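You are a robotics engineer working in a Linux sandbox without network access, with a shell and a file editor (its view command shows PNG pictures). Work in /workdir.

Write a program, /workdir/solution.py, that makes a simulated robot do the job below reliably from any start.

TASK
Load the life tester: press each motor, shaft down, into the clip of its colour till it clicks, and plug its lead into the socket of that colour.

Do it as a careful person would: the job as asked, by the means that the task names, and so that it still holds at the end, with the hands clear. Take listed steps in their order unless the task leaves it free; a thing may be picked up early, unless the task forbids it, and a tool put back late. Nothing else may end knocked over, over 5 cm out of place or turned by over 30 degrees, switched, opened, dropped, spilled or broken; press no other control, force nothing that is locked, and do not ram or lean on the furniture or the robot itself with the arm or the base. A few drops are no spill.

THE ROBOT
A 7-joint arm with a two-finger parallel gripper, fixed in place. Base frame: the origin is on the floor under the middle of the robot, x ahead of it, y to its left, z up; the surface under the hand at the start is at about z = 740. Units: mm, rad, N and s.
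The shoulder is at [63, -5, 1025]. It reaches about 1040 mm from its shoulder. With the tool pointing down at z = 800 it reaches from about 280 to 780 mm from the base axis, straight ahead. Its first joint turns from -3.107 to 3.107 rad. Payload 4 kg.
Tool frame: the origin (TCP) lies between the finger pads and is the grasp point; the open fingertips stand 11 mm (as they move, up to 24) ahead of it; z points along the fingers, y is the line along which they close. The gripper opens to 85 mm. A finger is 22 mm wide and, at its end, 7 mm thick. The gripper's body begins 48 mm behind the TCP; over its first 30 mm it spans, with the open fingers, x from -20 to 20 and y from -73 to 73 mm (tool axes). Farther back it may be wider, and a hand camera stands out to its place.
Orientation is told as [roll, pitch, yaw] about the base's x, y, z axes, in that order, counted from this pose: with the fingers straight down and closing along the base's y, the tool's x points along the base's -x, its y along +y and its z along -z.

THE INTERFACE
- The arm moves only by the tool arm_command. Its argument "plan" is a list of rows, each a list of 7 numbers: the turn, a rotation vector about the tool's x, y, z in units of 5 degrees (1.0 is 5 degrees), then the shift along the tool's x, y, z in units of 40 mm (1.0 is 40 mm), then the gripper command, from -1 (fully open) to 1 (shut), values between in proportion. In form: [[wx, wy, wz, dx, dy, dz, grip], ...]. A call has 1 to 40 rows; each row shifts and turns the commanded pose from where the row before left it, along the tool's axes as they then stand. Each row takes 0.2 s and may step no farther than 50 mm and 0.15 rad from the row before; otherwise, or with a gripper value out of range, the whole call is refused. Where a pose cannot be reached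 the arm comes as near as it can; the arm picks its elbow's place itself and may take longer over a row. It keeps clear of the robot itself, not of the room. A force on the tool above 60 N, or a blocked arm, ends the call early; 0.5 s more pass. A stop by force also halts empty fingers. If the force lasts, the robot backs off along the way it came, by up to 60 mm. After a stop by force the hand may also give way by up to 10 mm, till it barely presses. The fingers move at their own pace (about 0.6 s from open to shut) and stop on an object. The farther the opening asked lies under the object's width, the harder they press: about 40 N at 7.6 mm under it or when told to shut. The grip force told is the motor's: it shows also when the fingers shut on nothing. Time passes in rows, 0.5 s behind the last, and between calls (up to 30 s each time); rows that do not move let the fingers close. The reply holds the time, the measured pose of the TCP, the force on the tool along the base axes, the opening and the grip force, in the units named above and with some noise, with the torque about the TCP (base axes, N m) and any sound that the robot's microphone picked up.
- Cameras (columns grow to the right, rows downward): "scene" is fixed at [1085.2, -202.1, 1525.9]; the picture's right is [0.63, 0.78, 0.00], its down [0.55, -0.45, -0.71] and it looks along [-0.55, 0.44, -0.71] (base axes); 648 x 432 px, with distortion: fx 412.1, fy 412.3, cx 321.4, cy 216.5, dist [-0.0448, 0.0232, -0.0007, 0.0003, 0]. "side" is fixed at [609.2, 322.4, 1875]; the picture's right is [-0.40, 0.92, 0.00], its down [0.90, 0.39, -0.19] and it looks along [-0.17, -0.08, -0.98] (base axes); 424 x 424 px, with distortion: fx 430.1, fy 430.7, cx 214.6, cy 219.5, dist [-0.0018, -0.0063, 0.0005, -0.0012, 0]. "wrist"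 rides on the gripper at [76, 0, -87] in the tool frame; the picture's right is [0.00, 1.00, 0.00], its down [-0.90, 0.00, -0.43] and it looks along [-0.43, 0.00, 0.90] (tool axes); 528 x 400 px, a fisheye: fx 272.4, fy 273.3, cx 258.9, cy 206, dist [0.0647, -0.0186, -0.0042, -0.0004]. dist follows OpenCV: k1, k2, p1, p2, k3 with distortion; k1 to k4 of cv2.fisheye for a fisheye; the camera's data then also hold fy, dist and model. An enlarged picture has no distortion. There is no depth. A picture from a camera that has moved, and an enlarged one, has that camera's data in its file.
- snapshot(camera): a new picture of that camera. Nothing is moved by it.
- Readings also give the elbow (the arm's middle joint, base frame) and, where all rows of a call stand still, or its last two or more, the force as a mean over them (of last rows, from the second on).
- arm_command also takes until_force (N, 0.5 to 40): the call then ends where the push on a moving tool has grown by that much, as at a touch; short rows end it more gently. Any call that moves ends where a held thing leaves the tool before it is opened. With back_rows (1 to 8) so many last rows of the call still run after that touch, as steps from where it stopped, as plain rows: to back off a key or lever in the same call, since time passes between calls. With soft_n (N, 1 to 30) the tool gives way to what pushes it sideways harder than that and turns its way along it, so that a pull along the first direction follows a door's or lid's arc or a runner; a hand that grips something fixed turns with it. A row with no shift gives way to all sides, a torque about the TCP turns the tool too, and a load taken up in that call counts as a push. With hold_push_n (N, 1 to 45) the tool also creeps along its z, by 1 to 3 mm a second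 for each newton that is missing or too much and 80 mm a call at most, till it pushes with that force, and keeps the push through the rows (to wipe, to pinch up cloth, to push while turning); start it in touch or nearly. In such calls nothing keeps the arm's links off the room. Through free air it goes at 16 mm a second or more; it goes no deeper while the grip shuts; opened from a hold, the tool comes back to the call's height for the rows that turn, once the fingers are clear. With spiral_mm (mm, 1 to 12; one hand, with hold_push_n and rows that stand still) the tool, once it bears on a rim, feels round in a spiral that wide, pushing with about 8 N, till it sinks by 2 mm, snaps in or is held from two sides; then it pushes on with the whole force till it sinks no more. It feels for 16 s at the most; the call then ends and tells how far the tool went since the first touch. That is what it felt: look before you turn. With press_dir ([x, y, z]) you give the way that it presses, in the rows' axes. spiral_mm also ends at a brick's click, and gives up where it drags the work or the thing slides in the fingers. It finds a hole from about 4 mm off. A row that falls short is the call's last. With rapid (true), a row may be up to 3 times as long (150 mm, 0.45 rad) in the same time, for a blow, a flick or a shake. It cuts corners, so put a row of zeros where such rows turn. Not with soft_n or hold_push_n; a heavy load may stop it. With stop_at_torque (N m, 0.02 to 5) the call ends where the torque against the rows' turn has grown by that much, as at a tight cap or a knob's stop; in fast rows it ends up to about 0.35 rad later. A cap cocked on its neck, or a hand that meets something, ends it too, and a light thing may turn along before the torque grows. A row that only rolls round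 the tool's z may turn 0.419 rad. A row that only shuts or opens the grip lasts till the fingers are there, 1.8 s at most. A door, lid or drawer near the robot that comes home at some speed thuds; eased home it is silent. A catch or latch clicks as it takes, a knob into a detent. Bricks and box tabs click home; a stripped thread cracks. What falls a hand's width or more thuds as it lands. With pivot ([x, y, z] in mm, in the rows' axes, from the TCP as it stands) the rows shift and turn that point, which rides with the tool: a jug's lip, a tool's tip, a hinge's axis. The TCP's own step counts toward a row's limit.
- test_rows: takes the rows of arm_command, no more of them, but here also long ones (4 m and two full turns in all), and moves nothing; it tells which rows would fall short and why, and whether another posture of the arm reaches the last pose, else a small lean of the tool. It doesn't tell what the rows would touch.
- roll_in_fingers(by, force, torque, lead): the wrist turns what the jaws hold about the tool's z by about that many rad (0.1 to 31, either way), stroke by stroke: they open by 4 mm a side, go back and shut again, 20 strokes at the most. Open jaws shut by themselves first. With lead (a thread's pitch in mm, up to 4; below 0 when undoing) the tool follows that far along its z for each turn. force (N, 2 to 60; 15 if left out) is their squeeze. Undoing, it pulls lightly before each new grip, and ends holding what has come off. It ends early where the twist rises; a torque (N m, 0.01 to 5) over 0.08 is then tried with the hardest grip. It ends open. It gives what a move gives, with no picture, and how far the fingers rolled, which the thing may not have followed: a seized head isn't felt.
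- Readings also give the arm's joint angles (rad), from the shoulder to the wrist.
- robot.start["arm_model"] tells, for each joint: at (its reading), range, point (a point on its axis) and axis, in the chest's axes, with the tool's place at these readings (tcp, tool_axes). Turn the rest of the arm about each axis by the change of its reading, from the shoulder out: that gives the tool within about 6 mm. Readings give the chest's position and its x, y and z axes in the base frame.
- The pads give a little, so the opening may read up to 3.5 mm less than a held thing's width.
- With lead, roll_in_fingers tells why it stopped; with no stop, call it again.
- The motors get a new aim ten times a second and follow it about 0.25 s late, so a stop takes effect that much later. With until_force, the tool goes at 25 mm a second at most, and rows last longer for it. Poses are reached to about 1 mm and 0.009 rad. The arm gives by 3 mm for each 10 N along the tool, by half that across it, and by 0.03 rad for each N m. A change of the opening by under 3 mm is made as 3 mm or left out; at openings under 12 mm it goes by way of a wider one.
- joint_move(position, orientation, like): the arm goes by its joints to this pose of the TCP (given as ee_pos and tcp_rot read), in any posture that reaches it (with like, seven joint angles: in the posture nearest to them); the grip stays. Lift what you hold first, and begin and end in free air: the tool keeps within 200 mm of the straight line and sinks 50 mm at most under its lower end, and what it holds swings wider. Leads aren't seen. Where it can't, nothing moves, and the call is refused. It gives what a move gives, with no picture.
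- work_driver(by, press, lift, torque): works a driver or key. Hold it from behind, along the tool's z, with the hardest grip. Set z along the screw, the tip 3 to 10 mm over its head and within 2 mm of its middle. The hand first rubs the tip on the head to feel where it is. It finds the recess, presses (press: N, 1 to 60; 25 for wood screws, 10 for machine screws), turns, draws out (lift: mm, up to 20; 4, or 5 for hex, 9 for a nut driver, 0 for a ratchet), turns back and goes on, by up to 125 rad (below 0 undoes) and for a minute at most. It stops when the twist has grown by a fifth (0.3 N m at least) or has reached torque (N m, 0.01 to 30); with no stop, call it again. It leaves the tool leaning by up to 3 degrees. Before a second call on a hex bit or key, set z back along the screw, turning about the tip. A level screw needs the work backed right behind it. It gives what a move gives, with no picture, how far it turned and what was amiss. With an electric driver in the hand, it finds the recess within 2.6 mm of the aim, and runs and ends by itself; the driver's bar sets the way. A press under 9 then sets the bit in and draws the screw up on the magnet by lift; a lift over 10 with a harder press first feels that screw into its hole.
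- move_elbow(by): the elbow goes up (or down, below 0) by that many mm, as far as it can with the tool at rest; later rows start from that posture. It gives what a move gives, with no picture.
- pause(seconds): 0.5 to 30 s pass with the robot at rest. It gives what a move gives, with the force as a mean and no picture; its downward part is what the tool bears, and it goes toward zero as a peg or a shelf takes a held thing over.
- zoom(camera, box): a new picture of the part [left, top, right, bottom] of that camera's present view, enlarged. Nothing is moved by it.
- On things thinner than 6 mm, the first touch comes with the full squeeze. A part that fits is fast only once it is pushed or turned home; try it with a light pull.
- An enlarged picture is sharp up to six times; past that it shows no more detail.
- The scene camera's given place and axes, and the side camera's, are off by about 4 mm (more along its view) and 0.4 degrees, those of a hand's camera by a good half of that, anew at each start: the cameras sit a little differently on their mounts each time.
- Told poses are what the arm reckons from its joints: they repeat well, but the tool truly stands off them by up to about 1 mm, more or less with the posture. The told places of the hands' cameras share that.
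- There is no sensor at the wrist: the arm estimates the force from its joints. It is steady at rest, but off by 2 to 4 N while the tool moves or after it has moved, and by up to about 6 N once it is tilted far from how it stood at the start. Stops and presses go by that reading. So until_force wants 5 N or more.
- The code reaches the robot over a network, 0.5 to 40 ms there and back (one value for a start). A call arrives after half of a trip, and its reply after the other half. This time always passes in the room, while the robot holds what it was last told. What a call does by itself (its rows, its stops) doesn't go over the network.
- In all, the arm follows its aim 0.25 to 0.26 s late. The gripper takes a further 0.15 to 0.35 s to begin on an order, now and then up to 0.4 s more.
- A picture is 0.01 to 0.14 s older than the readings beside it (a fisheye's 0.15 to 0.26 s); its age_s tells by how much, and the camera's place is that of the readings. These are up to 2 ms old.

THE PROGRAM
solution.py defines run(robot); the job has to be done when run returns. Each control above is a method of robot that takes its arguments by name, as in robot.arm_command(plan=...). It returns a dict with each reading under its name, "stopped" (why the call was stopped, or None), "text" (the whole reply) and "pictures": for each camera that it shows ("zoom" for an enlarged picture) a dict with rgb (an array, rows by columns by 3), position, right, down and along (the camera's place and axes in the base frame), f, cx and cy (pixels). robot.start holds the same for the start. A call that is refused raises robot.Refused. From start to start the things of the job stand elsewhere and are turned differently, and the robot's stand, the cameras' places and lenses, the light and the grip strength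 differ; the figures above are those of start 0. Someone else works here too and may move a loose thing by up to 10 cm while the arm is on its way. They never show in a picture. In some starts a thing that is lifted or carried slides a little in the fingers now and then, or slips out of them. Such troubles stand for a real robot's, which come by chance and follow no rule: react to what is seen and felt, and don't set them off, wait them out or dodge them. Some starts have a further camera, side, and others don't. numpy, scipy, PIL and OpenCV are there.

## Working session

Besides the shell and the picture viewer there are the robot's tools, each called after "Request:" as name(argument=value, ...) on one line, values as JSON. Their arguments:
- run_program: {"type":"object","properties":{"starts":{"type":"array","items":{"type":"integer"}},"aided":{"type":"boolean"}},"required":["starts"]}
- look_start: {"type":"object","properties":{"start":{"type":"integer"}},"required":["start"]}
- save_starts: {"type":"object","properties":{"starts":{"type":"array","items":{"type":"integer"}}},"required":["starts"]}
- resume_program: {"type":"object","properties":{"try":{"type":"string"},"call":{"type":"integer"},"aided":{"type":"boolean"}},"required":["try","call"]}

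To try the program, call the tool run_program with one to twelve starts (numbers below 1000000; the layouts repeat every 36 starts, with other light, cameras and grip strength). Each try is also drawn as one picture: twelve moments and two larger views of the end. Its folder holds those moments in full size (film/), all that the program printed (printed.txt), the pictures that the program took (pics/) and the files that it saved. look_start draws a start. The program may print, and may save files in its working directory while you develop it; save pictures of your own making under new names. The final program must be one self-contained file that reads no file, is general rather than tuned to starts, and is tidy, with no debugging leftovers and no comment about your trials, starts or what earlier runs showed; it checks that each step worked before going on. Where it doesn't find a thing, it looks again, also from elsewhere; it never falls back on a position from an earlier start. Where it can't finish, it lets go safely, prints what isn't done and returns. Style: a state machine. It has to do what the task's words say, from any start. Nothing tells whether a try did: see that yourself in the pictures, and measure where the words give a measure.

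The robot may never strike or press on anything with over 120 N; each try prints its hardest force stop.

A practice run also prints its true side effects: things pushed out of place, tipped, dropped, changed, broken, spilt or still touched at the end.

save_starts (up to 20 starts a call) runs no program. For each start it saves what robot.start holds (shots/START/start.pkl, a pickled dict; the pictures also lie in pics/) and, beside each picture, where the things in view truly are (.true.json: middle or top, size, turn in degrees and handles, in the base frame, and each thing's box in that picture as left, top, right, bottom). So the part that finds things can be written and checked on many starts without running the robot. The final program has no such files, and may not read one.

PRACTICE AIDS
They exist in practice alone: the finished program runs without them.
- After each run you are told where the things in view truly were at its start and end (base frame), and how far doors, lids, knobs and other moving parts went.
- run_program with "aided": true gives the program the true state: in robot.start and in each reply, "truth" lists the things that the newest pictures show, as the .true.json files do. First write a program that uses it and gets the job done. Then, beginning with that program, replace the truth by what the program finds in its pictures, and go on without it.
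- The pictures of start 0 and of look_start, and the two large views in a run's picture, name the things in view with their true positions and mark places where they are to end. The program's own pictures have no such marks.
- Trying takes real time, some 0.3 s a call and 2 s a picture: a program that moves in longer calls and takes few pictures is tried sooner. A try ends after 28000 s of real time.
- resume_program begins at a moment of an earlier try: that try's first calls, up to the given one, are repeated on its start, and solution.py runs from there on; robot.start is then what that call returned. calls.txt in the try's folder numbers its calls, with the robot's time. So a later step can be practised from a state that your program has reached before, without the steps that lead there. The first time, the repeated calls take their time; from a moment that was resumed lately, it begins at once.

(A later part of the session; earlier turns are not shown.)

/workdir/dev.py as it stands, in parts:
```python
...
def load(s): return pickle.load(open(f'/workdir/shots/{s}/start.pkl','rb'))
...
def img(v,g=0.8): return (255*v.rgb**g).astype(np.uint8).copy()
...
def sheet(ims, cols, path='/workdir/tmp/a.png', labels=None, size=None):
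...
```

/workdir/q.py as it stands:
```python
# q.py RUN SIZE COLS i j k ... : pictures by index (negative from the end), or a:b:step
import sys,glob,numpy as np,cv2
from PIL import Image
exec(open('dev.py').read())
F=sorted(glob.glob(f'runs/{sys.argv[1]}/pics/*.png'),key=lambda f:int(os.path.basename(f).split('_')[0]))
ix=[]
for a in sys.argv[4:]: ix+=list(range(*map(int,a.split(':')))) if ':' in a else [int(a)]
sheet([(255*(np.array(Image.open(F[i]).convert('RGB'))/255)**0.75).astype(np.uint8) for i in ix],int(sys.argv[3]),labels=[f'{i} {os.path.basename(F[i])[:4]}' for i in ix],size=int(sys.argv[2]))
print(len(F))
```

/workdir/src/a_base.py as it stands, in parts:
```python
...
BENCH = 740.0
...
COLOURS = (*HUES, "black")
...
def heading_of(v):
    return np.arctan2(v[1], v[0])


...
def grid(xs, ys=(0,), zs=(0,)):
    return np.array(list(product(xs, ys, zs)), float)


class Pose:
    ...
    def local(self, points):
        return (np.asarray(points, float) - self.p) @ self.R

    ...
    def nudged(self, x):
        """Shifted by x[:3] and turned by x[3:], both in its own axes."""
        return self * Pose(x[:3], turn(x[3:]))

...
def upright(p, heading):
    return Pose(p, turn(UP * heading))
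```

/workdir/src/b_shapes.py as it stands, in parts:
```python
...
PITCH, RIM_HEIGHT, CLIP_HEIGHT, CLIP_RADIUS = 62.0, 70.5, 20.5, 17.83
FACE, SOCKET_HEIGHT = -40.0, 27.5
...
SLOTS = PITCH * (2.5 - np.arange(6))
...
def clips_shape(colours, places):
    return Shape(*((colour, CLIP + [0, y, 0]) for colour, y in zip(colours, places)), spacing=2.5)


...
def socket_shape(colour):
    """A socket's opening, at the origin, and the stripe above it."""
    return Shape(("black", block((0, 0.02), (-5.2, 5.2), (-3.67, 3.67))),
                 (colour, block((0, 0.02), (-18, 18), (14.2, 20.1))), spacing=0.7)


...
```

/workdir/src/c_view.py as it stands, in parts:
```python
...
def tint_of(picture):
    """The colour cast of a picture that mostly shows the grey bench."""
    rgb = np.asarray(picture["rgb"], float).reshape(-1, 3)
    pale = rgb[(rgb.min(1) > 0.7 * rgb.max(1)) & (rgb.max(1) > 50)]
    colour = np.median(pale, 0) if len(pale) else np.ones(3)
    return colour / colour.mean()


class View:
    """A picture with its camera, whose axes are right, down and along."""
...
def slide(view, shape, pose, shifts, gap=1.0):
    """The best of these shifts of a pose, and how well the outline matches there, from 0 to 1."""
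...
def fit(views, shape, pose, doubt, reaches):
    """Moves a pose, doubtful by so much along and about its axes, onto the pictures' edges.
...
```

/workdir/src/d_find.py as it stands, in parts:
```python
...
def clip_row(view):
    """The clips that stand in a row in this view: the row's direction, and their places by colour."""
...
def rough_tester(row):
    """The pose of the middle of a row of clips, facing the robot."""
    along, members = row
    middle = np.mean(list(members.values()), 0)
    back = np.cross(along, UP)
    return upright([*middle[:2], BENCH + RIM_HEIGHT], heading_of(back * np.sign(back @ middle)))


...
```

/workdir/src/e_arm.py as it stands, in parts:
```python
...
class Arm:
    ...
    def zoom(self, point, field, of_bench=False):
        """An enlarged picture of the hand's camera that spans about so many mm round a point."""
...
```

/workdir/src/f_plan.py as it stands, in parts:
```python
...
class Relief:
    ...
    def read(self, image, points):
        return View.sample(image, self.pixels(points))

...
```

View /workdir/tmp/a.png

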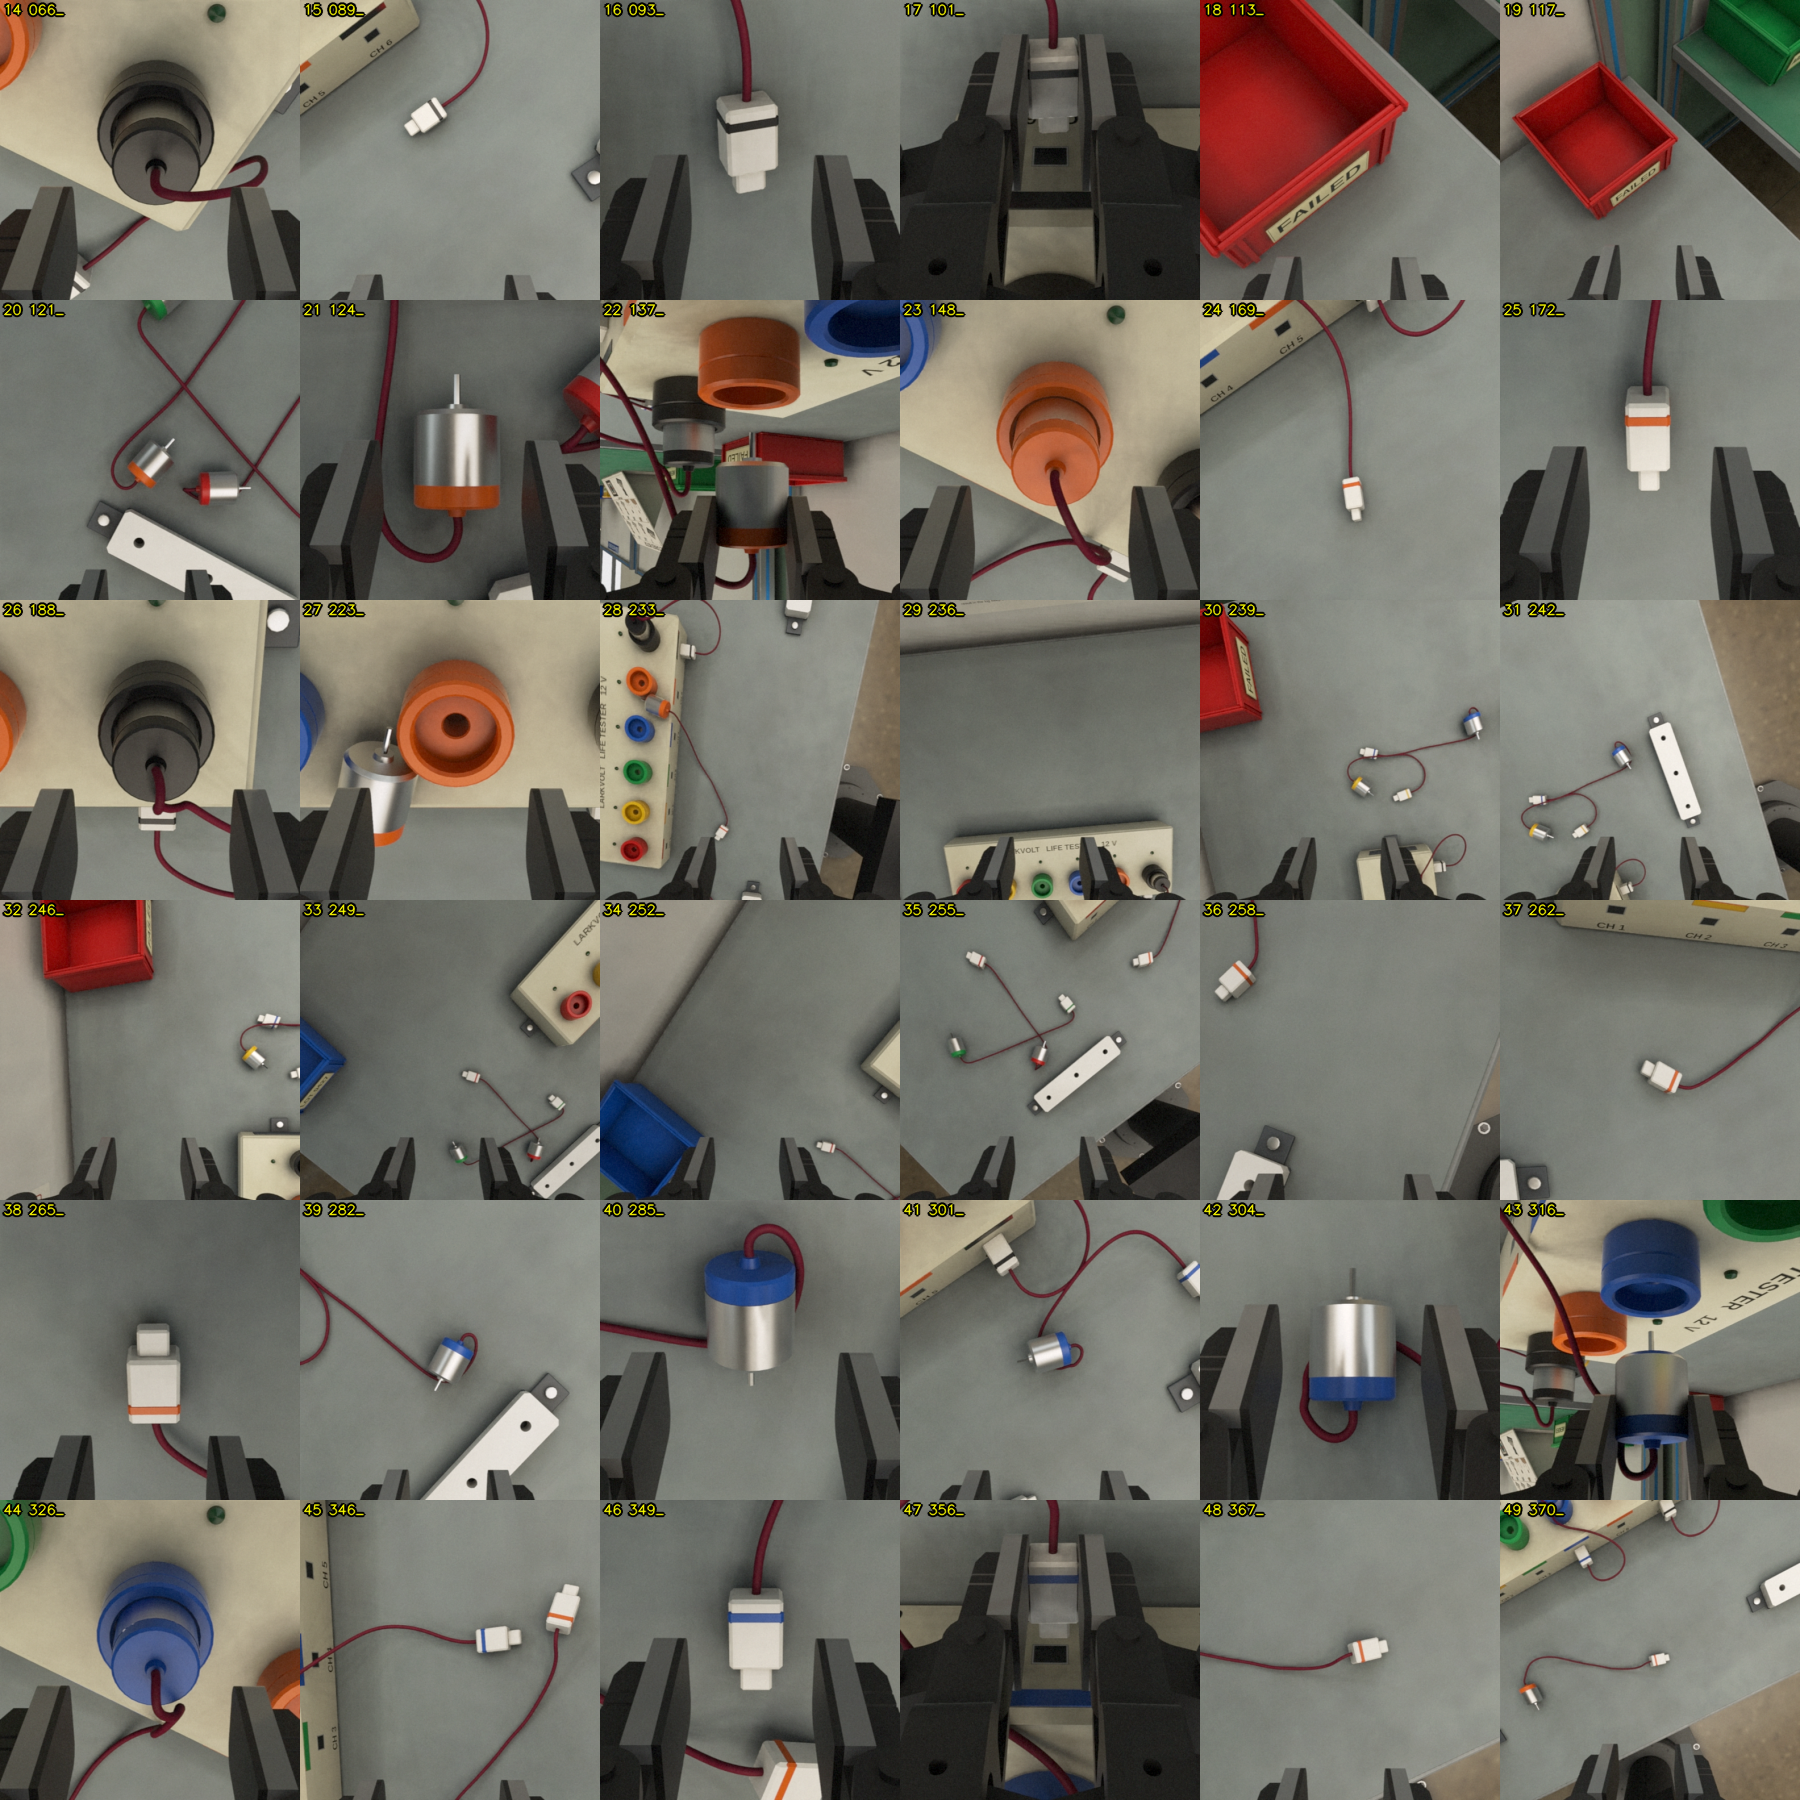

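```bash
cd /workdir && sed -n '149,186p' runs/050_start1033/calls.txt | cut -c1-210; grep -n "def insert_plug" -A52 src/f_plan.py | grep -v '#dbg'; grep -n "^[A-Z_, ]* =" src/f_plan.py src/a_base.py src/b_shapes.py | cut -c1-170; python q.py 050_start1033 250 7 50:92:1
```

```text
149 345.2 s arm_command
150 346.3 s arm_command
151 350.8 s arm_command
152 360.3 s joint_move
153 361.7 s arm_command
154 361.7 s zoom
155 362.7 s arm_command
156 364.6 s arm_command
157 365.7 s arm_command
158 367.3 s arm_command
159 368.2 s arm_command
160 369.1 s arm_command
161 370.3 s arm_command
162 371.2 s arm_command
163 372.4 s arm_command
164 376.3 s arm_command
165 377.2 s arm_command
166 378.1 s arm_command
167 379.1 s arm_command
168 380.0 s arm_command
169 381.0 s arm_command
170 381.9 s arm_command
171 382.8 s arm_command
172 383.8 s arm_command
173 385.3 s arm_command
174 386.2 s arm_command
175 387.3 s arm_command
176 388.8 s arm_command
177 390.3 s arm_command
178 391.8 s arm_command
179 392.6 s arm_command
180 393.5 s arm_command
181 394.4 s arm_command
182 395.5 s arm_command
183 396.7 s arm_command
184 398.6 s arm_command
185 399.8 s joint_move
186 401.1 s arm_command
305:    def insert_plug(self, colour, plug, failed, loop_side):
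306-        """Takes a plug from above and turns it toward its socket, best with its lead looping to that side."""
307-        socket, options = self.tester.socket(colour), []
308-        grips = [(2 * abs(tilt) + 0.05 * (27 - opening), Grip(PLUG_WIDTH, opening, -5, 3.2, np.pi, 0, tilt))
309-                 for tilt in (0, -0.2, -0.4) for opening in (27, 21)]
310-        for cost, grip, grasp in self.grasps(plug, grips, failed):
311-            held = pose_at(grasp).inverse() * plug
312-            for heading in windings(grasp[3], socket.heading + np.pi):
313-                ends = [station_with(socket([x, 0, z]), nose_level(held, heading), held.p)
314-                        for x, z in ((-55, 8), (-18, 0), (0, 0))]
315-                price = 0.3 * abs(heading - grasp[3]) + 1.2 * ((heading - grasp[3]) * loop_side < -1)
316-                clear = self.drawn_clear(grasp, 30)
317-                options.append((cost + price, grip, [*approach(grasp), clear, (clear + ends[0]) / 2, *ends]))
318-        return self.best(options)
319-
320-    def roll_in(self, plug, grip, other_way):
321-        """How to get a rolled plug flat between the pads: how it then lies, and the stations for that.
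322-
323-        The upper pad of a leaning hand comes down on it and tips it over its edge; then the hand rights itself round it.
324-        """
325-        left, upper = level(plug.heading + np.pi / 2), plug.R[:, 1] * np.sign(plug.R[2, 1])
326-        slant = np.arctan2(upper @ left, upper[2])
327-        sides = np.copysign(1, slant) * np.array([1, -1] if abs(slant) < 0.3 else [1])
328-        for lean, side in product((0.42, 0.25), sides[::-1] if other_way else sides):
329-            way, tipped = side * left, side * slant
330-            pivot = plug.p * [1, 1, 0] + UP * BENCH + way * (5.3 * np.cos(tipped) - 7.2 * np.sin(tipped))
331-            flat = upright(pivot - 1.5 * way + UP * PLUG_HEIGHT / 2, plug.heading)
332-            end = grasp_at(flat, grip)
333-            edge = pose_at(end).local(pivot + way * (WIDE_CAGE / 2 - 1.5) + UP * 3)
334-            first, last = (15.2 * np.sin(angle - 0.25) for angle in (tipped, max(tipped, 1.07 - lean)))
335-            stroke = [station_with(pivot + way * x + UP * z, end[3:] - [0, side * lean, 0], edge)
336-                      for x, z in ((first, 32), (first, 12.7 - 0.15 * abs(first)), (last, 11.7))] + [end]
337-            if self.relief.clearance(stroke, WIDE_CAGE).min() > 0:
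338-                return flat, stroke
339-        return None, None
340-
341-    def shift_plug(self, colour, plug, failed):
342-        """Takes a plug in any way and lays it down level in the open before its socket."""
343-        options, places = [], self.tester.socket(colour)(grid((-110, -85), (0, -25, 25)))
344-        place = places[self.relief.room(places[None]).clip(0, 35).argmax()]
345-        for cost, grip, grasp in self.grasps(plug, PLUG_GRIPS, failed)[:30]:
346-            held, clear = pose_at(grasp).local(plug([-10, 0, 0])), self.drawn_clear(grasp, max(25, BENCH + 60 - grasp[2]))
347-            for heading in windings(grasp[3], self.tester.pose.heading + np.pi + grip.skew):
348-                end = station_with([*place[:2], BENCH + 9], (heading, 0, grip.tilt), held)
349-                over, room = at_height(end, clear[2]), self.relief.clearance([end], grip.opening)[0]
350-                price = 0.3 * abs(heading - grasp[3]) + 0.5 * max(ROOM - room, 0)
351-                options.append((cost + price, grip, [*approach(grasp), clear, (clear + over) / 2, over, end]))
352-        return self.best(options)
353-
354-    def drag_plug(self, plug, failed):
355-        """Sets the shut fingertips on a plug, and draws them toward where there is most room."""
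356-        options = []
357-        for bearing, along, off, side in product(np.arange(12) * np.pi / 6, (-6, -12, -18), (0, 3, 5, 7, 9, 11), (0, np.pi)):
src/f_plan.py:40:    CELL, SIZE, CORNER = 2.0, (380, 640), (-400, -640, -RIM_HEIGHT)
src/f_plan.py:41:    FOOT, PLUG, RACK, MOTOR, BIN = 6, 13, 21, 26, 85
src/f_plan.py:124:ROOM = 2.0
src/f_plan.py:126:CAGE, WIDE_CAGE = 16.8, 20.2
src/f_plan.py:128:TILTS = (0, -0.4, 0.4, -0.75, 0.75, -1.05, 1.05)
src/f_plan.py:129:MOTOR_GRIPS = [(2.5 * abs(skew) + 3 * abs(roll) + abs(tilt) + 0.05 * abs(along - 25) + 0.03 * (38 - opening),
src/f_plan.py:133:PLUG_GRIPS = [(abs(tilt) + 2 * abs(skew) + 0.05 * abs(along) + 0.05 * (27 - opening),
src/a_base.py:18:UP = np.array([0.0, 0.0, 1.0])
src/a_base.py:19:BENCH = 740.0
src/a_base.py:21:HUES = {"red": (0, 5, 8, 0.22), "orange": (16, 8, 11, 0.26), "yellow": (39, 11, 14, 0.3),
src/a_base.py:23:LEAD_HUE = (350, 14, 7, 0.22)
src/a_base.py:24:COLOURS = (*HUES, "black")
src/b_shapes.py:62:MOTOR_RADIUS, MOTOR_BODY = 12.3, 27.0
src/b_shapes.py:63:PLUG_WIDTH, PLUG_HEIGHT, PLUG_NOSE, BAND = 15.0, 12.0, 8.0, -16.0
src/b_shapes.py:91:PITCH, RIM_HEIGHT, CLIP_HEIGHT, CLIP_RADIUS = 62.0, 70.5, 20.5, 17.83
src/b_shapes.py:92:FACE, SOCKET_HEIGHT = -40.0, 27.5
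src/b_shapes.py:94:CAP_HOME, CAP_LOOSE = 18.5, 20.5
src/b_shapes.py:95:SLOTS = PITCH * (2.5 - np.arange(6))
src/b_shapes.py:96:CLIP = lathe([(-CLIP_HEIGHT, CLIP_RADIUS), (-0.7, CLIP_RADIUS), (0, CLIP_RADIUS - 0.7)], axis=2)
src/b_shapes.py:97:CASE = ((FACE, 80.0), (-188.5, 188.5), (-RIM_HEIGHT, -CLIP_HEIGHT))
src/b_shapes.py:120:CAMERA = np.array([76.0, 0.0, -86.8])
src/b_shapes.py:121:CAMERA_AXES = np.array([[0, 1, 0], unit([-0.904, 0, -0.427]), unit([-0.427, 0, 0.904])]).T
src/b_shapes.py:122:OPEN = 85.0
src/b_shapes.py:123:PAD_TIP = [(-11, -4), (-8.6, -0.5), (0, 0), (8.6, -0.5), (11, -4)]
427
```

View /workdir/tmp/a.png

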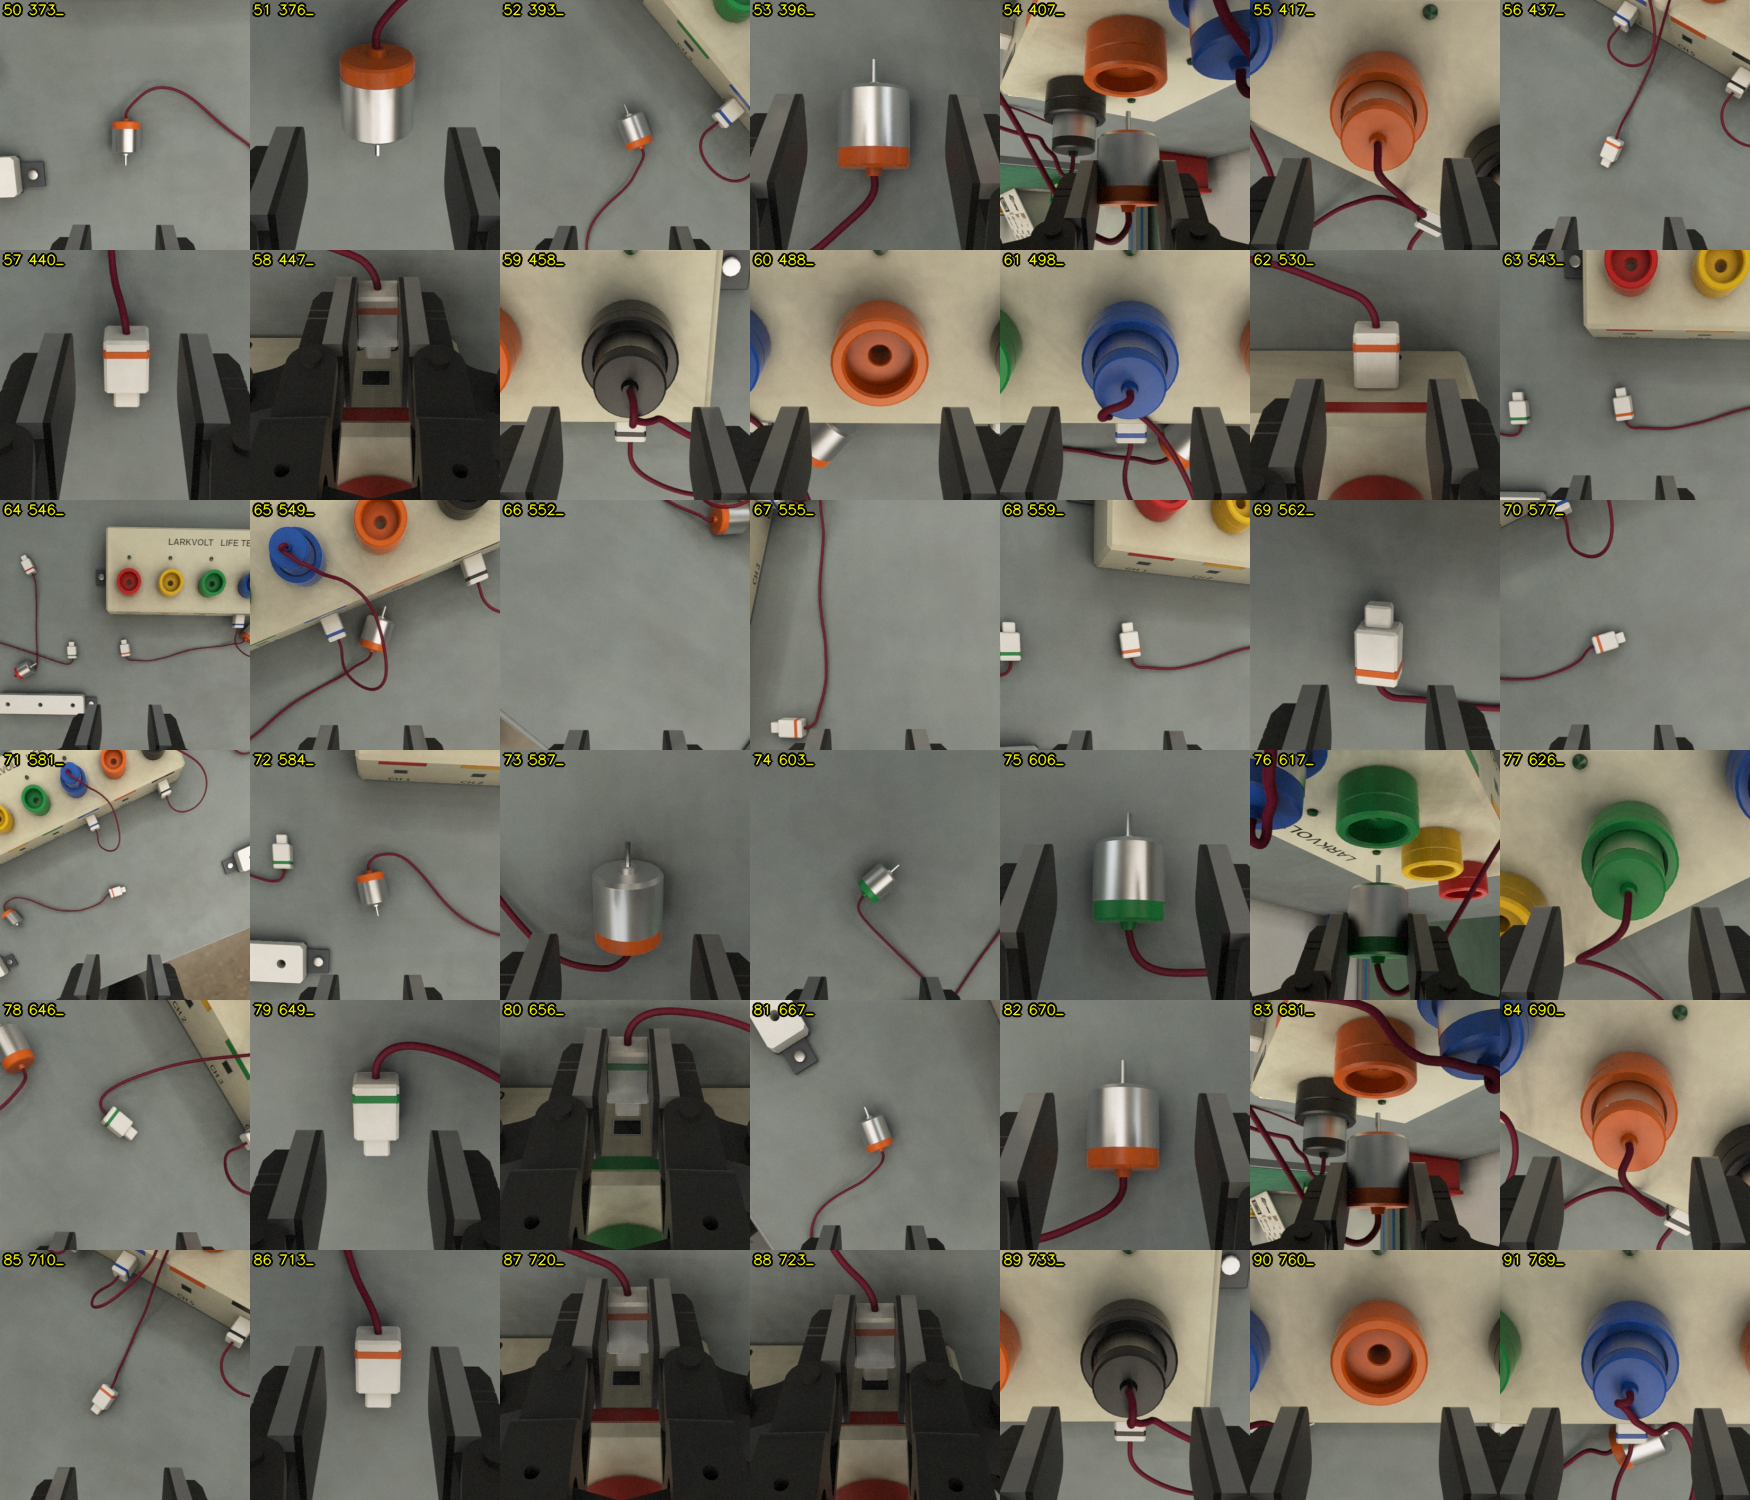

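```bash
cd /workdir; cat dev.py | head -40; grep -n "def socket_shape" -A12 src/b_shapes.py; grep -n "^def slide" -A16 src/c_view.py; grep -n "^class View" -A78 src/c_view.py | grep -v '^[0-9]*-$'; sed -n 19,25p src/a_base.py; ls runs/050_start1033/pics | head -12; python q.py 050_start1033 600 3 0 1 2
```

```text
import pickle, glob, os, sys, json, time
from PIL import Image
for _f in sorted(glob.glob('/workdir/src/[a-y]_*.py')): exec(compile(open(_f).read(),_f,'exec'))
np.set_printoptions(precision=2,suppress=True,linewidth=200)
LAY=list(range(16))+[52]+list(range(17,36))
def load(s): return pickle.load(open(f'/workdir/shots/{s}/start.pkl','rb'))
def tool_of(r): return Pose(r['ee_pos'],Rot.from_euler('xyz',r['tcp_rot']).as_matrix()@np.diag([-1.,1,-1]))
def img(v,g=0.8): return (255*v.rgb**g).astype(np.uint8).copy()
def show(v,shape,pose,im=None,col=(255,0,255),k=1):
    im=img(v) if im is None else im
    pts=seen_outline(v,shape,pose)[0]
    for u in v.project(pose(pts)) if len(pts) else []:
        cv2.circle(im,tuple(np.round(((u+.5)*k-.5)*16).astype(int)),12,col,-1,cv2.LINE_AA,4)
    return im
def sheet(ims, cols, path='/workdir/tmp/a.png', labels=None, size=None):
    if size: ims=[cv2.resize(i,(size,int(size*i.shape[0]/i.shape[1])),interpolation=cv2.INTER_AREA) for i in ims]
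    h=max(i.shape[0] for i in ims); w=max(i.shape[1] for i in ims)
    rows=(len(ims)+cols-1)//cols
    out=np.zeros((rows*h,cols*w,3),np.uint8)
    for k,i in enumerate(ims):
        r,c=divmod(k,cols); out[r*h:r*h+i.shape[0],c*w:c*w+i.shape[1]]=i
        if labels is not None:
            for col,t in (((0,0,0),3),((255,255,0),1)): cv2.putText(out,str(labels[k]),(c*w+3,r*h+14),cv2.FONT_HERSHEY_SIMPLEX,0.45,col,t,cv2.LINE_AA)
    Image.fromarray(out).save(path)
def readlog(run):
    L=pickle.load(open(glob.glob(f'/workdir/runs/{run}*/log.pkl')[0] if not os.path.isdir(f'/workdir/runs/{run}') else f'/workdir/runs/{run}/log.pkl','rb'))
    for n,kw,r in L:
        if isinstance(r,dict):
            for p in r.get('pictures',{}).values(): p['rgb']=cv2.imdecode(p['rgb'],1)
    return L
def views(L):
    st=L[0][2]; T=tool_in(st); cam=camera_place(View(st['pictures']['wrist'],T(CAMERA)),T); out=[]; tint=None
    for k,(n,kw,r) in enumerate(L):
        if not isinstance(r,dict): continue
        if 'ee_pos' in r: last=r
        if n=='zoom' and kw['camera']=='wrist':
            tint=tint_of(r['pictures']['zoom']) if tint is None else tint
            T=tool_in(last); v=View(r['pictures']['zoom'],T(cam),T,last['width'],tint); v.k=k; v.truth=r.get('truth'); out.append(v)
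    return out
def dbg(*a): pass
114:def socket_shape(colour):
115-    """A socket's opening, at the origin, and the stripe above it."""
116-    return Shape(("black", block((0, 0.02), (-5.2, 5.2), (-3.67, 3.67))),
117-                 (colour, block((0, 0.02), (-18, 18), (14.2, 20.1))), spacing=0.7)
118-
119-
120-CAMERA = np.array([76.0, 0.0, -86.8])
121-CAMERA_AXES = np.array([[0, 1, 0], unit([-0.904, 0, -0.427]), unit([-0.427, 0, 0.904])]).T
122-OPEN = 85.0
123-PAD_TIP = [(-11, -4), (-8.6, -0.5), (0, 0), (8.6, -0.5), (11, -4)]
124-
125-
126-def fingertip(width):
148:def slide(view, shape, pose, shifts, gap=1.0):
149-    """The best of these shifts of a pose, and how well the outline matches there, from 0 to 1."""
150-    points, across, a, b = seen_outline(view, shape, pose)
151-    if len(points) < 20:
152-        return pose, 0.0
153-    sides = (view.project(pose(points + side * across)[:, None] + shifts) for side in (gap, -gap))
154-    scores = contrast(view, *sides, a, b).mean(0)
155-    return Pose(pose.p + shifts[scores.argmax()], pose.R), float(scores.max())
156-
157-
158-def find_edges(view, shape, pose, reach):
159-    """For points of the outline: the nearest fitting edge in the picture, and the way across it."""
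160-    points, across, a, b = seen_outline(view, shape, pose)
161-    if not len(points):
162-        return points, np.zeros((0, 2)), np.zeros((0, 2)), np.zeros(0, bool)
163-    pixels = view.project(pose(points))
164-    normals = unit(view.project(pose(points + 0.2 * across)) - pixels)
12:class View:
13-    """A picture with its camera, whose axes are right, down and along."""
15-    def __init__(self, picture, place=None, tool=None, width=OPEN, tint=1.0):
16-        self.rgb = np.float32(np.asarray(picture["rgb"]) / 255 / tint).clip(0, 1)
17-        axes = np.array([picture[k] for k in ("right", "down", "along")]).T
18-        self.pose = Pose(picture["position"] if place is None else place, axes)
19-        self.focal = np.array([picture["f"], picture.get("fy", picture["f"])])
20-        self.centre = np.array([picture["cx"], picture["cy"]])
21-        self.model, self.dist = picture.get("model"), picture.get("dist")
22-        self.size = np.array(self.rgb.shape[1::-1])
23-        self.tool, self.width, self.maps = tool, width, {}
25-    def _stretch(self, r):
26-        terms = self.dist if self.model == "fisheye" else self.dist[:2] if self.model else ()
27-        return 1 + sum(k * r ** (2 * i + 2) for i, k in enumerate(terms))
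29-    def project(self, points):
30-        c = self.pose.local(points)
31-        off = np.hypot(c[..., :1], c[..., 1:2]) + 1e-9
32-        angle = np.minimum(np.arctan2(off, c[..., 2:]), 1.4 if self.model == "fisheye" else 1.0)
33-        r = angle if self.model == "fisheye" else np.tan(angle)
34-        return c[..., :2] / off * r * self._stretch(r) * self.focal + self.centre
36-    def rays(self, pixels):
37-        xy = (np.asarray(pixels, float) - self.centre) / self.focal
38-        r = seen = np.linalg.norm(xy, axis=-1, keepdims=True) + 1e-9
39-        for _ in range(6):
40-            r = seen / self._stretch(r)
41-        angle = r if self.model == "fisheye" else np.arctan(r)
42-        return np.concatenate([xy / seen * np.sin(angle), np.cos(angle)], -1) @ self.pose.R.T
44-    def at_height(self, pixels, z):
45-        d = self.rays(pixels)
46-        return self.pose.p + d * (z - self.pose.p[2]) / np.minimum(d[..., 2:], -0.05)
48-    def scale(self, point):
49-        """Pixels to the millimetre at that point."""
50-        return self.focal[0] / np.linalg.norm(point - self.pose.p)
52-    @staticmethod
53-    def sample(image, pixels):
54-        """The image at a table of pixels."""
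55-        return cv2.remap(image, pixels.astype(np.float32), None, cv2.INTER_LINEAR, borderMode=cv2.BORDER_REPLICATE)
57-    def shows(self, points):
58-        """Which points are in the picture and not behind the hand."""
59-        pixels = self.project(points)
60-        inside = ((pixels > 3) & (pixels < self.size - 4)).all(-1)
61-        return inside & (self.sample(self.hand_mask, pixels.reshape(len(pixels), -1, 2)).reshape(inside.shape) == 0)
63-    def mask_of(self, parts):
64-        mask = np.zeros(self.size[::-1], np.uint8)
65-        for corners in parts:
66-            cv2.fillConvexPoly(mask, cv2.convexHull(self.project(corners).round().astype(np.int32)), 1)
67-        return mask
69-    @cached_property
70-    def hand_mask(self):
71-        boxes = hand_boxes(self.width)[:9] if self.tool else []
72-        return self.mask_of(self.tool(block(*(box + [-0.5, 0.5]))) for box in boxes)
74-    @cached_property
75-    def smooth(self):
76-        return cv2.GaussianBlur(self.rgb, (0, 0), 0.7)
78-    @cached_property
79-    def lab(self):
80-        return cv2.cvtColor(self.smooth, cv2.COLOR_RGB2Lab)
82-    @cached_property
83-    def hsv(self):
84-        return cv2.split(cv2.cvtColor(self.smooth, cv2.COLOR_RGB2HSV))
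86-    @cached_property
87-    def grey(self):
88-        """The brightness of the pale ground."""
89-        _, saturation, value = self.hsv
90-        pale = (saturation < 0.3) & (self.hand_mask == 0)
BENCH = 740.0
# Each paint's hue, how far below and above that it may lie, and the saturation at which it counts as pale.
HUES = {"red": (0, 5, 8, 0.22), "orange": (16, 8, 11, 0.26), "yellow": (39, 11, 14, 0.3),
        "green": (132, 30, 30, 0.22), "blue": (225, 24, 24, 0.22)}
LEAD_HUE = (350, 14, 7, 0.22)
COLOURS = (*HUES, "black")

000_scene.json
000_scene.png
000_side.json
000_side.png
000_wrist.json
000_wrist.png
004_zoom.json
004_zoom.png
008_zoom.json
008_zoom.png
012_zoom.json
012_zoom.png
427
```

View /workdir/tmp/a.png

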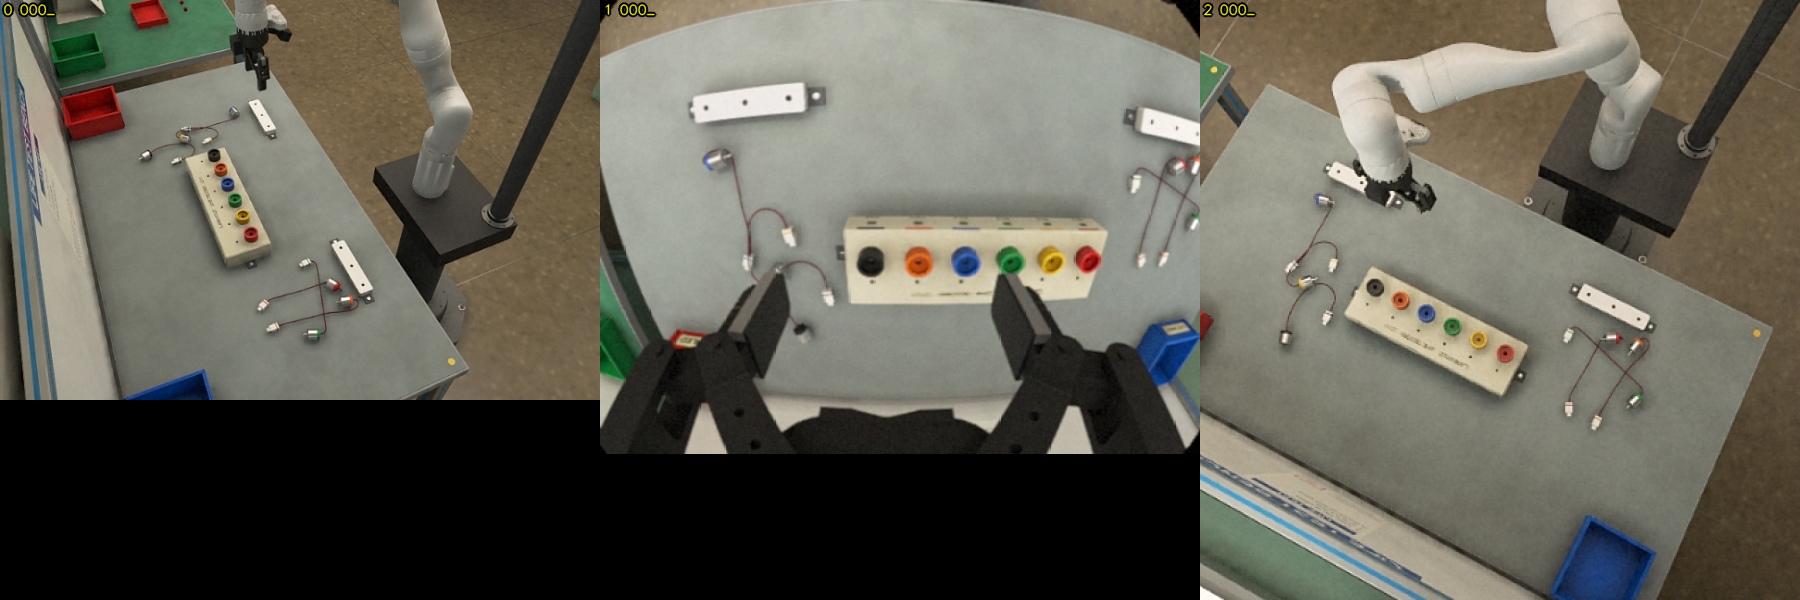

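```bash
cd /workdir && sed -n 91,146p src/c_view.py; grep -n "def tint_of" -A10 src/*.py; cat > sk.py <<'E'
exec(open('dev.py').read())
from multiprocessing import Pool
def pic(f):
    j=json.load(open(f[:-4]+'.json')); j['rgb']=np.array(Image.open(f).convert('RGB')); return j
def one(r):
    F=sorted(glob.glob(f'{r}/pics/*zoom.png'),key=lambda f:int(os.path.basename(f).split('_')[0]))[:4]
    P=[pic(f) for f in F]; tint=tint_of(P[0]); V=[View(p,tint=tint) for p in P]
    for k,v in enumerate(V[:2]):
        row=clip_row(v)
        if row and len(row[1])==6: break
    else: return r,None
    pose,steps=rough_tester(row),np.arange(-8,8.1)
    order=sorted(COLOURS,key=lambda c:-pose.local(row[1][c])[1]); clips=clips_shape(order,SLOTS)
    fits=[fit([v],clips,slide(v,clips,pose,grid(steps,steps))[0],(3,3,1,0,0,0.02),(3,2,1,0.7)) for v in V[k:k+2]]
    good=[p for p,s in fits if s>0.6]
    if not good: return r,None
    pose=upright([*np.mean([o.p[:2] for o in good],0),BENCH+RIM_HEIGHT],heading_of(sum(o.R[:,0] for o in good)))
    face=pose.nudged([FACE,0,SOCKET_HEIGHT-RIM_HEIGHT,0,0,0]); view=V[k+2]
    M=np.array([[slide(view,socket_shape(c),face,grid([0],[y],steps/2)@pose.R.T)[1] for y in SLOTS] for c in order])
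    return r,(order,M,img(view),pose.p,pose.heading,F[k+2],tint)
if __name__=='__main__':
    R=sorted(glob.glob('runs/044_*')+glob.glob('runs/049_*')+glob.glob('runs/050_*'))
    R=[r for r in R if os.path.isdir(r+'/pics')]
    out=Pool(4).map(one,R); pickle.dump(out,open('tmp/sk.pkl','wb'))
    for r,o in out:
        if o is None: print(r,'none'); continue
        M=o[1]; print(r[-4:],''.join(c[0] if c!='black' else 'k' for c in o[0]),linear_sum_assignment(M,maximize=True)[1],np.diag(M),(M-np.eye(6)).max(1))
    sheet([o[2] for r,o in out if o and r[-4:] in('1033','1032')],2,size=800)
E
time python sk.py
```

```text
        return float(np.median(value[pale])) if pale.any() else 0.5

    @cached_property
    def whiteness(self):
        """Rises by about 1 from any other paint to white, in the shade too."""
        return np.log(self.smooth.min(2) + 0.03) / 0.35

    def paint(self, name):
        """How much each pixel looks like that paint, from 0 to 1."""
        if name not in self.maps:
            hue, saturation, value = self.hsv
            if name in HUES or name == "lead":
                middle, below, above, pale = HUES.get(name, LEAD_HUE)
                off = (hue - middle + 180) % 360 - 180
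                like = ramp(off / np.where(off < 0, -below, above), 1.4, 0.6)
                like *= ramp(saturation, pale, pale + 0.28) * ramp(value, 0.05, 0.12)
            elif name == "black":
                like = ramp(value / self.grey, 0.75, 0.25) * ramp(saturation * value, 0.13, 0.06)
            else:
                like = ramp(value - self.grey, 0.08, 0.22) * ramp(saturation, 0.3, 0.15)
            self.maps[name] = like.astype(np.float32)
        return self.maps[name]

    def disc(self, size, z=BENCH):
        """A round brush of that many mm."""
        pixels = 2 * int(size * self.scale(self.at_height(self.size / 2, z)) / 2) + 1
        return cv2.getStructuringElement(cv2.MORPH_ELLIPSE, (pixels, pixels))

    def blobs(self, mask, z, least, most):
        """Middles and pixels of the mask's patches whose areas at that height lie between these."""
        count, labels, stats, middles = cv2.connectedComponentsWithStats(np.uint8((mask > 0) & (self.hand_mask == 0)))
        places = self.at_height(middles, z)
        areas = stats[:, 4] * (np.linalg.norm(places - self.pose.p, axis=1) / self.focal[0]) ** 2
        return [(places[k], np.argwhere(labels == k)[:, ::-1]) for k in range(1, count) if least < areas[k] < most]


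def contrast(view, pixels_a, pixels_b, a, b):
    """How well pairs of pixels look like a border between the paints a and b (a row for each border)."""
    score = np.zeros(pixels_a.shape[:2], np.float32)
    for name in {*a, *b} - {"air", "metal"}:
        image = view.whiteness if name == "white" else view.paint(name)
        sign = (a == name) * 1 - (b == name)
        score += sign[:, None] * (view.sample(image, pixels_a) - view.sample(image, pixels_b))
    plain = np.isin(a, ("air", "metal")) & np.isin(b, ("air", "metal"))
    if plain.any():
        step = np.linalg.norm(view.sample(view.lab, pixels_a[plain]) - view.sample(view.lab, pixels_b[plain]), axis=2)
        score[plain] = np.minimum(step / 25, 0.6)
    return np.clip(score, -1, 1)


def seen_outline(view, shape, pose):
    """The shape's outline as far as this view shows it."""
    outline = shape.outline(pose.local(view.pose.p))
    keep = view.shows(pose(outline[0])) if len(outline[0]) else []
    return [part[keep] for part in outline]

src/c_view.py:4:def tint_of(picture):
src/c_view.py-5-    """The colour cast of a picture that mostly shows the grey bench."""
src/c_view.py-6-    rgb = np.asarray(picture["rgb"], float).reshape(-1, 3)
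src/c_view.py-7-    pale = rgb[(rgb.min(1) > 0.7 * rgb.max(1)) & (rgb.max(1) > 50)]
src/c_view.py-8-    colour = np.median(pale, 0) if len(pale) else np.ones(3)
src/c_view.py-9-    return colour / colour.mean()
src/c_view.py-10-
src/c_view.py-11-
src/c_view.py-12-class View:
src/c_view.py-13-    """A picture with its camera, whose axes are right, down and along."""
src/c_view.py-14-
1000 rygbok [0 1 2 3 4 5] [0.3  0.72 0.5  0.68 0.72 0.6 ] [0.19 0.37 0.19 0.19 0.52 0.18]
1001 rygbok [0 1 2 3 4 5] [0.54 0.78 0.62 0.73 0.76 0.56] [0.19 0.23 0.19 0.19 0.35 0.19]
1002 rygbok [0 1 2 3 4 5] [0.43 0.75 0.44 0.59 0.72 0.34] [0.18 0.18 0.16 0.18 0.48 0.18]
1003 rygbok [0 1 2 3 4 5] [0.48 0.56 0.53 0.57 0.56 0.49] [0.12 0.16 0.12 0.12 0.21 0.11]
1004 rygbok [0 1 2 3 4 5] [0.23 0.67 0.3  0.52 0.61 0.37] [0.13 0.21 0.13 0.13 0.52 0.13]
1005 rygbok [0 1 2 3 4 5] [0.47 0.71 0.35 0.48 0.61 0.31] [0.14 0.15 0.15 0.15 0.44 0.15]
1006 rygbok [0 1 2 3 4 5] [0.44 0.71 0.58 0.7  0.72 0.62] [0.19 0.26 0.19 0.19 0.43 0.17]
1007 rygbok [0 1 2 3 4 5] [0.54 0.62 0.47 0.56 0.51 0.36] [0.1  0.11 0.11 0.11 0.2  0.11]
1008 rygbok [0 1 2 3 4 5] [0.44 0.73 0.52 0.7  0.76 0.55] [0.18 0.29 0.18 0.18 0.47 0.18]
1009 rygbok [0 1 2 3 4 5] [0.3  0.6  0.49 0.62 0.59 0.54] [0.14 0.28 0.14 0.14 0.43 0.14]
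1010 rygbok [0 1 2 3 4 5] [0.71 0.83 0.7  0.76 0.79 0.62] [0.23 0.25 0.23 0.23 0.37 0.23]
1011 rygbok [0 1 2 3 4 5] [0.18 0.67 0.4  0.6  0.63 0.46] [0.18 0.23 0.18 0.18 0.56 0.2 ]
1012 rygbok [0 1 2 3 4 5] [0.36 0.57 0.4  0.38 0.38 0.28] [0.12 0.12 0.12 0.12 0.25 0.12]
1013 rygbok [0 1 2 3 4 5] [0.38 0.64 0.51 0.68 0.69 0.48] [0.18 0.29 0.18 0.18 0.34 0.18]
1014 rygbok [0 1 2 3 4 5] [0.55 0.67 0.56 0.61 0.54 0.49] [0.15 0.16 0.16 0.16 0.31 0.16]
1015 rygbok [0 1 2 3 4 5] [0.39 0.66 0.51 0.7  0.75 0.51] [0.19 0.19 0.19 0.19 0.34 0.19]
1016 rygbok [0 1 2 3 4 5] [0.59 0.68 0.55 0.61 0.55 0.45] [0.15 0.17 0.17 0.17 0.3  0.17]
1017 rygbok [0 1 2 3 4 5] [0.64 0.63 0.63 0.67 0.58 0.61] [0.15 0.14 0.14 0.14 0.17 0.14]
1018 rygbok [0 1 2 3 4 5] [0.49 0.71 0.53 0.67 0.72 0.5 ] [0.19 0.19 0.19 0.19 0.39 0.19]
1019 rygbok [0 1 2 3 4 5] [0.34 0.62 0.54 0.64 0.56 0.39] [0.18 0.18 0.17 0.18 0.3  0.18]
1020 rygbok [0 1 2 3 4 5] [0.55 0.81 0.67 0.74 0.69 0.58] [0.22 0.26 0.23 0.23 0.5  0.23]
1021 rygbok [0 1 2 3 4 5] [0.49 0.77 0.41 0.53 0.7  0.33] [0.18 0.18 0.18 0.18 0.47 0.18]
1022 rygbok [0 1 2 3 4 5] [0.31 0.59 0.42 0.59 0.68 0.49] [0.16 0.18 0.16 0.16 0.34 0.15]
runs/049_start1023 none
1025 rygbok [0 1 2 3 4 5] [0.18 0.7  0.25 0.45 0.69 0.39] [0.15 0.23 0.15 0.15 0.6  0.15]
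1026 rygbok [0 1 2 3 4 5] [0.36 0.54 0.42 0.53 0.54 0.39] [0.09 0.14 0.09 0.09 0.26 0.09]
1027 rygbok [0 1 2 3 4 5] [0.42 0.76 0.51 0.66 0.66 0.5 ] [0.18 0.18 0.18 0.18 0.51 0.18]
1028 rygbok [0 1 2 3 4 5] [0.65 0.69 0.62 0.62 0.57 0.47] [0.16 0.2  0.2  0.2  0.34 0.2 ]
1029 rygbok [0 1 2 3 4 5] [0.53 0.77 0.65 0.75 0.74 0.65] [0.22 0.23 0.22 0.21 0.44 0.22]
1030 rygbok [0 1 2 3 4 5] [0.29 0.61 0.45 0.62 0.66 0.5 ] [0.15 0.3  0.15 0.15 0.41 0.15]
1031 rygbok [0 1 2 3 4 5] [0.7  0.81 0.72 0.8  0.72 0.59] [0.23 0.23 0.23 0.23 0.33 0.23]
1032 rygbok [0 1 2 3 4 5] [0.31 0.59 0.44 0.56 0.57 0.49] [0.11 0.13 0.11 0.11 0.34 0.11]
1033 rygbok [4 1 2 3 0 5] [0.08 0.51 0.16 0.34 0.49 0.34] [0.08 0.18 0.08 0.08 0.49 0.09]
1034 rygbok [0 1 2 3 4 5] [0.52 0.67 0.51 0.64 0.64 0.5 ] [0.15 0.13 0.14 0.14 0.3  0.14]
1035 rygbok [0 1 2 3 4 5] [0.73 0.74 0.74 0.82 0.82 0.7 ] [0.31 0.22 0.22 0.22 0.26 0.22]
real	0m8.518s
user	0m15.331s
sys	0m0.549s
```

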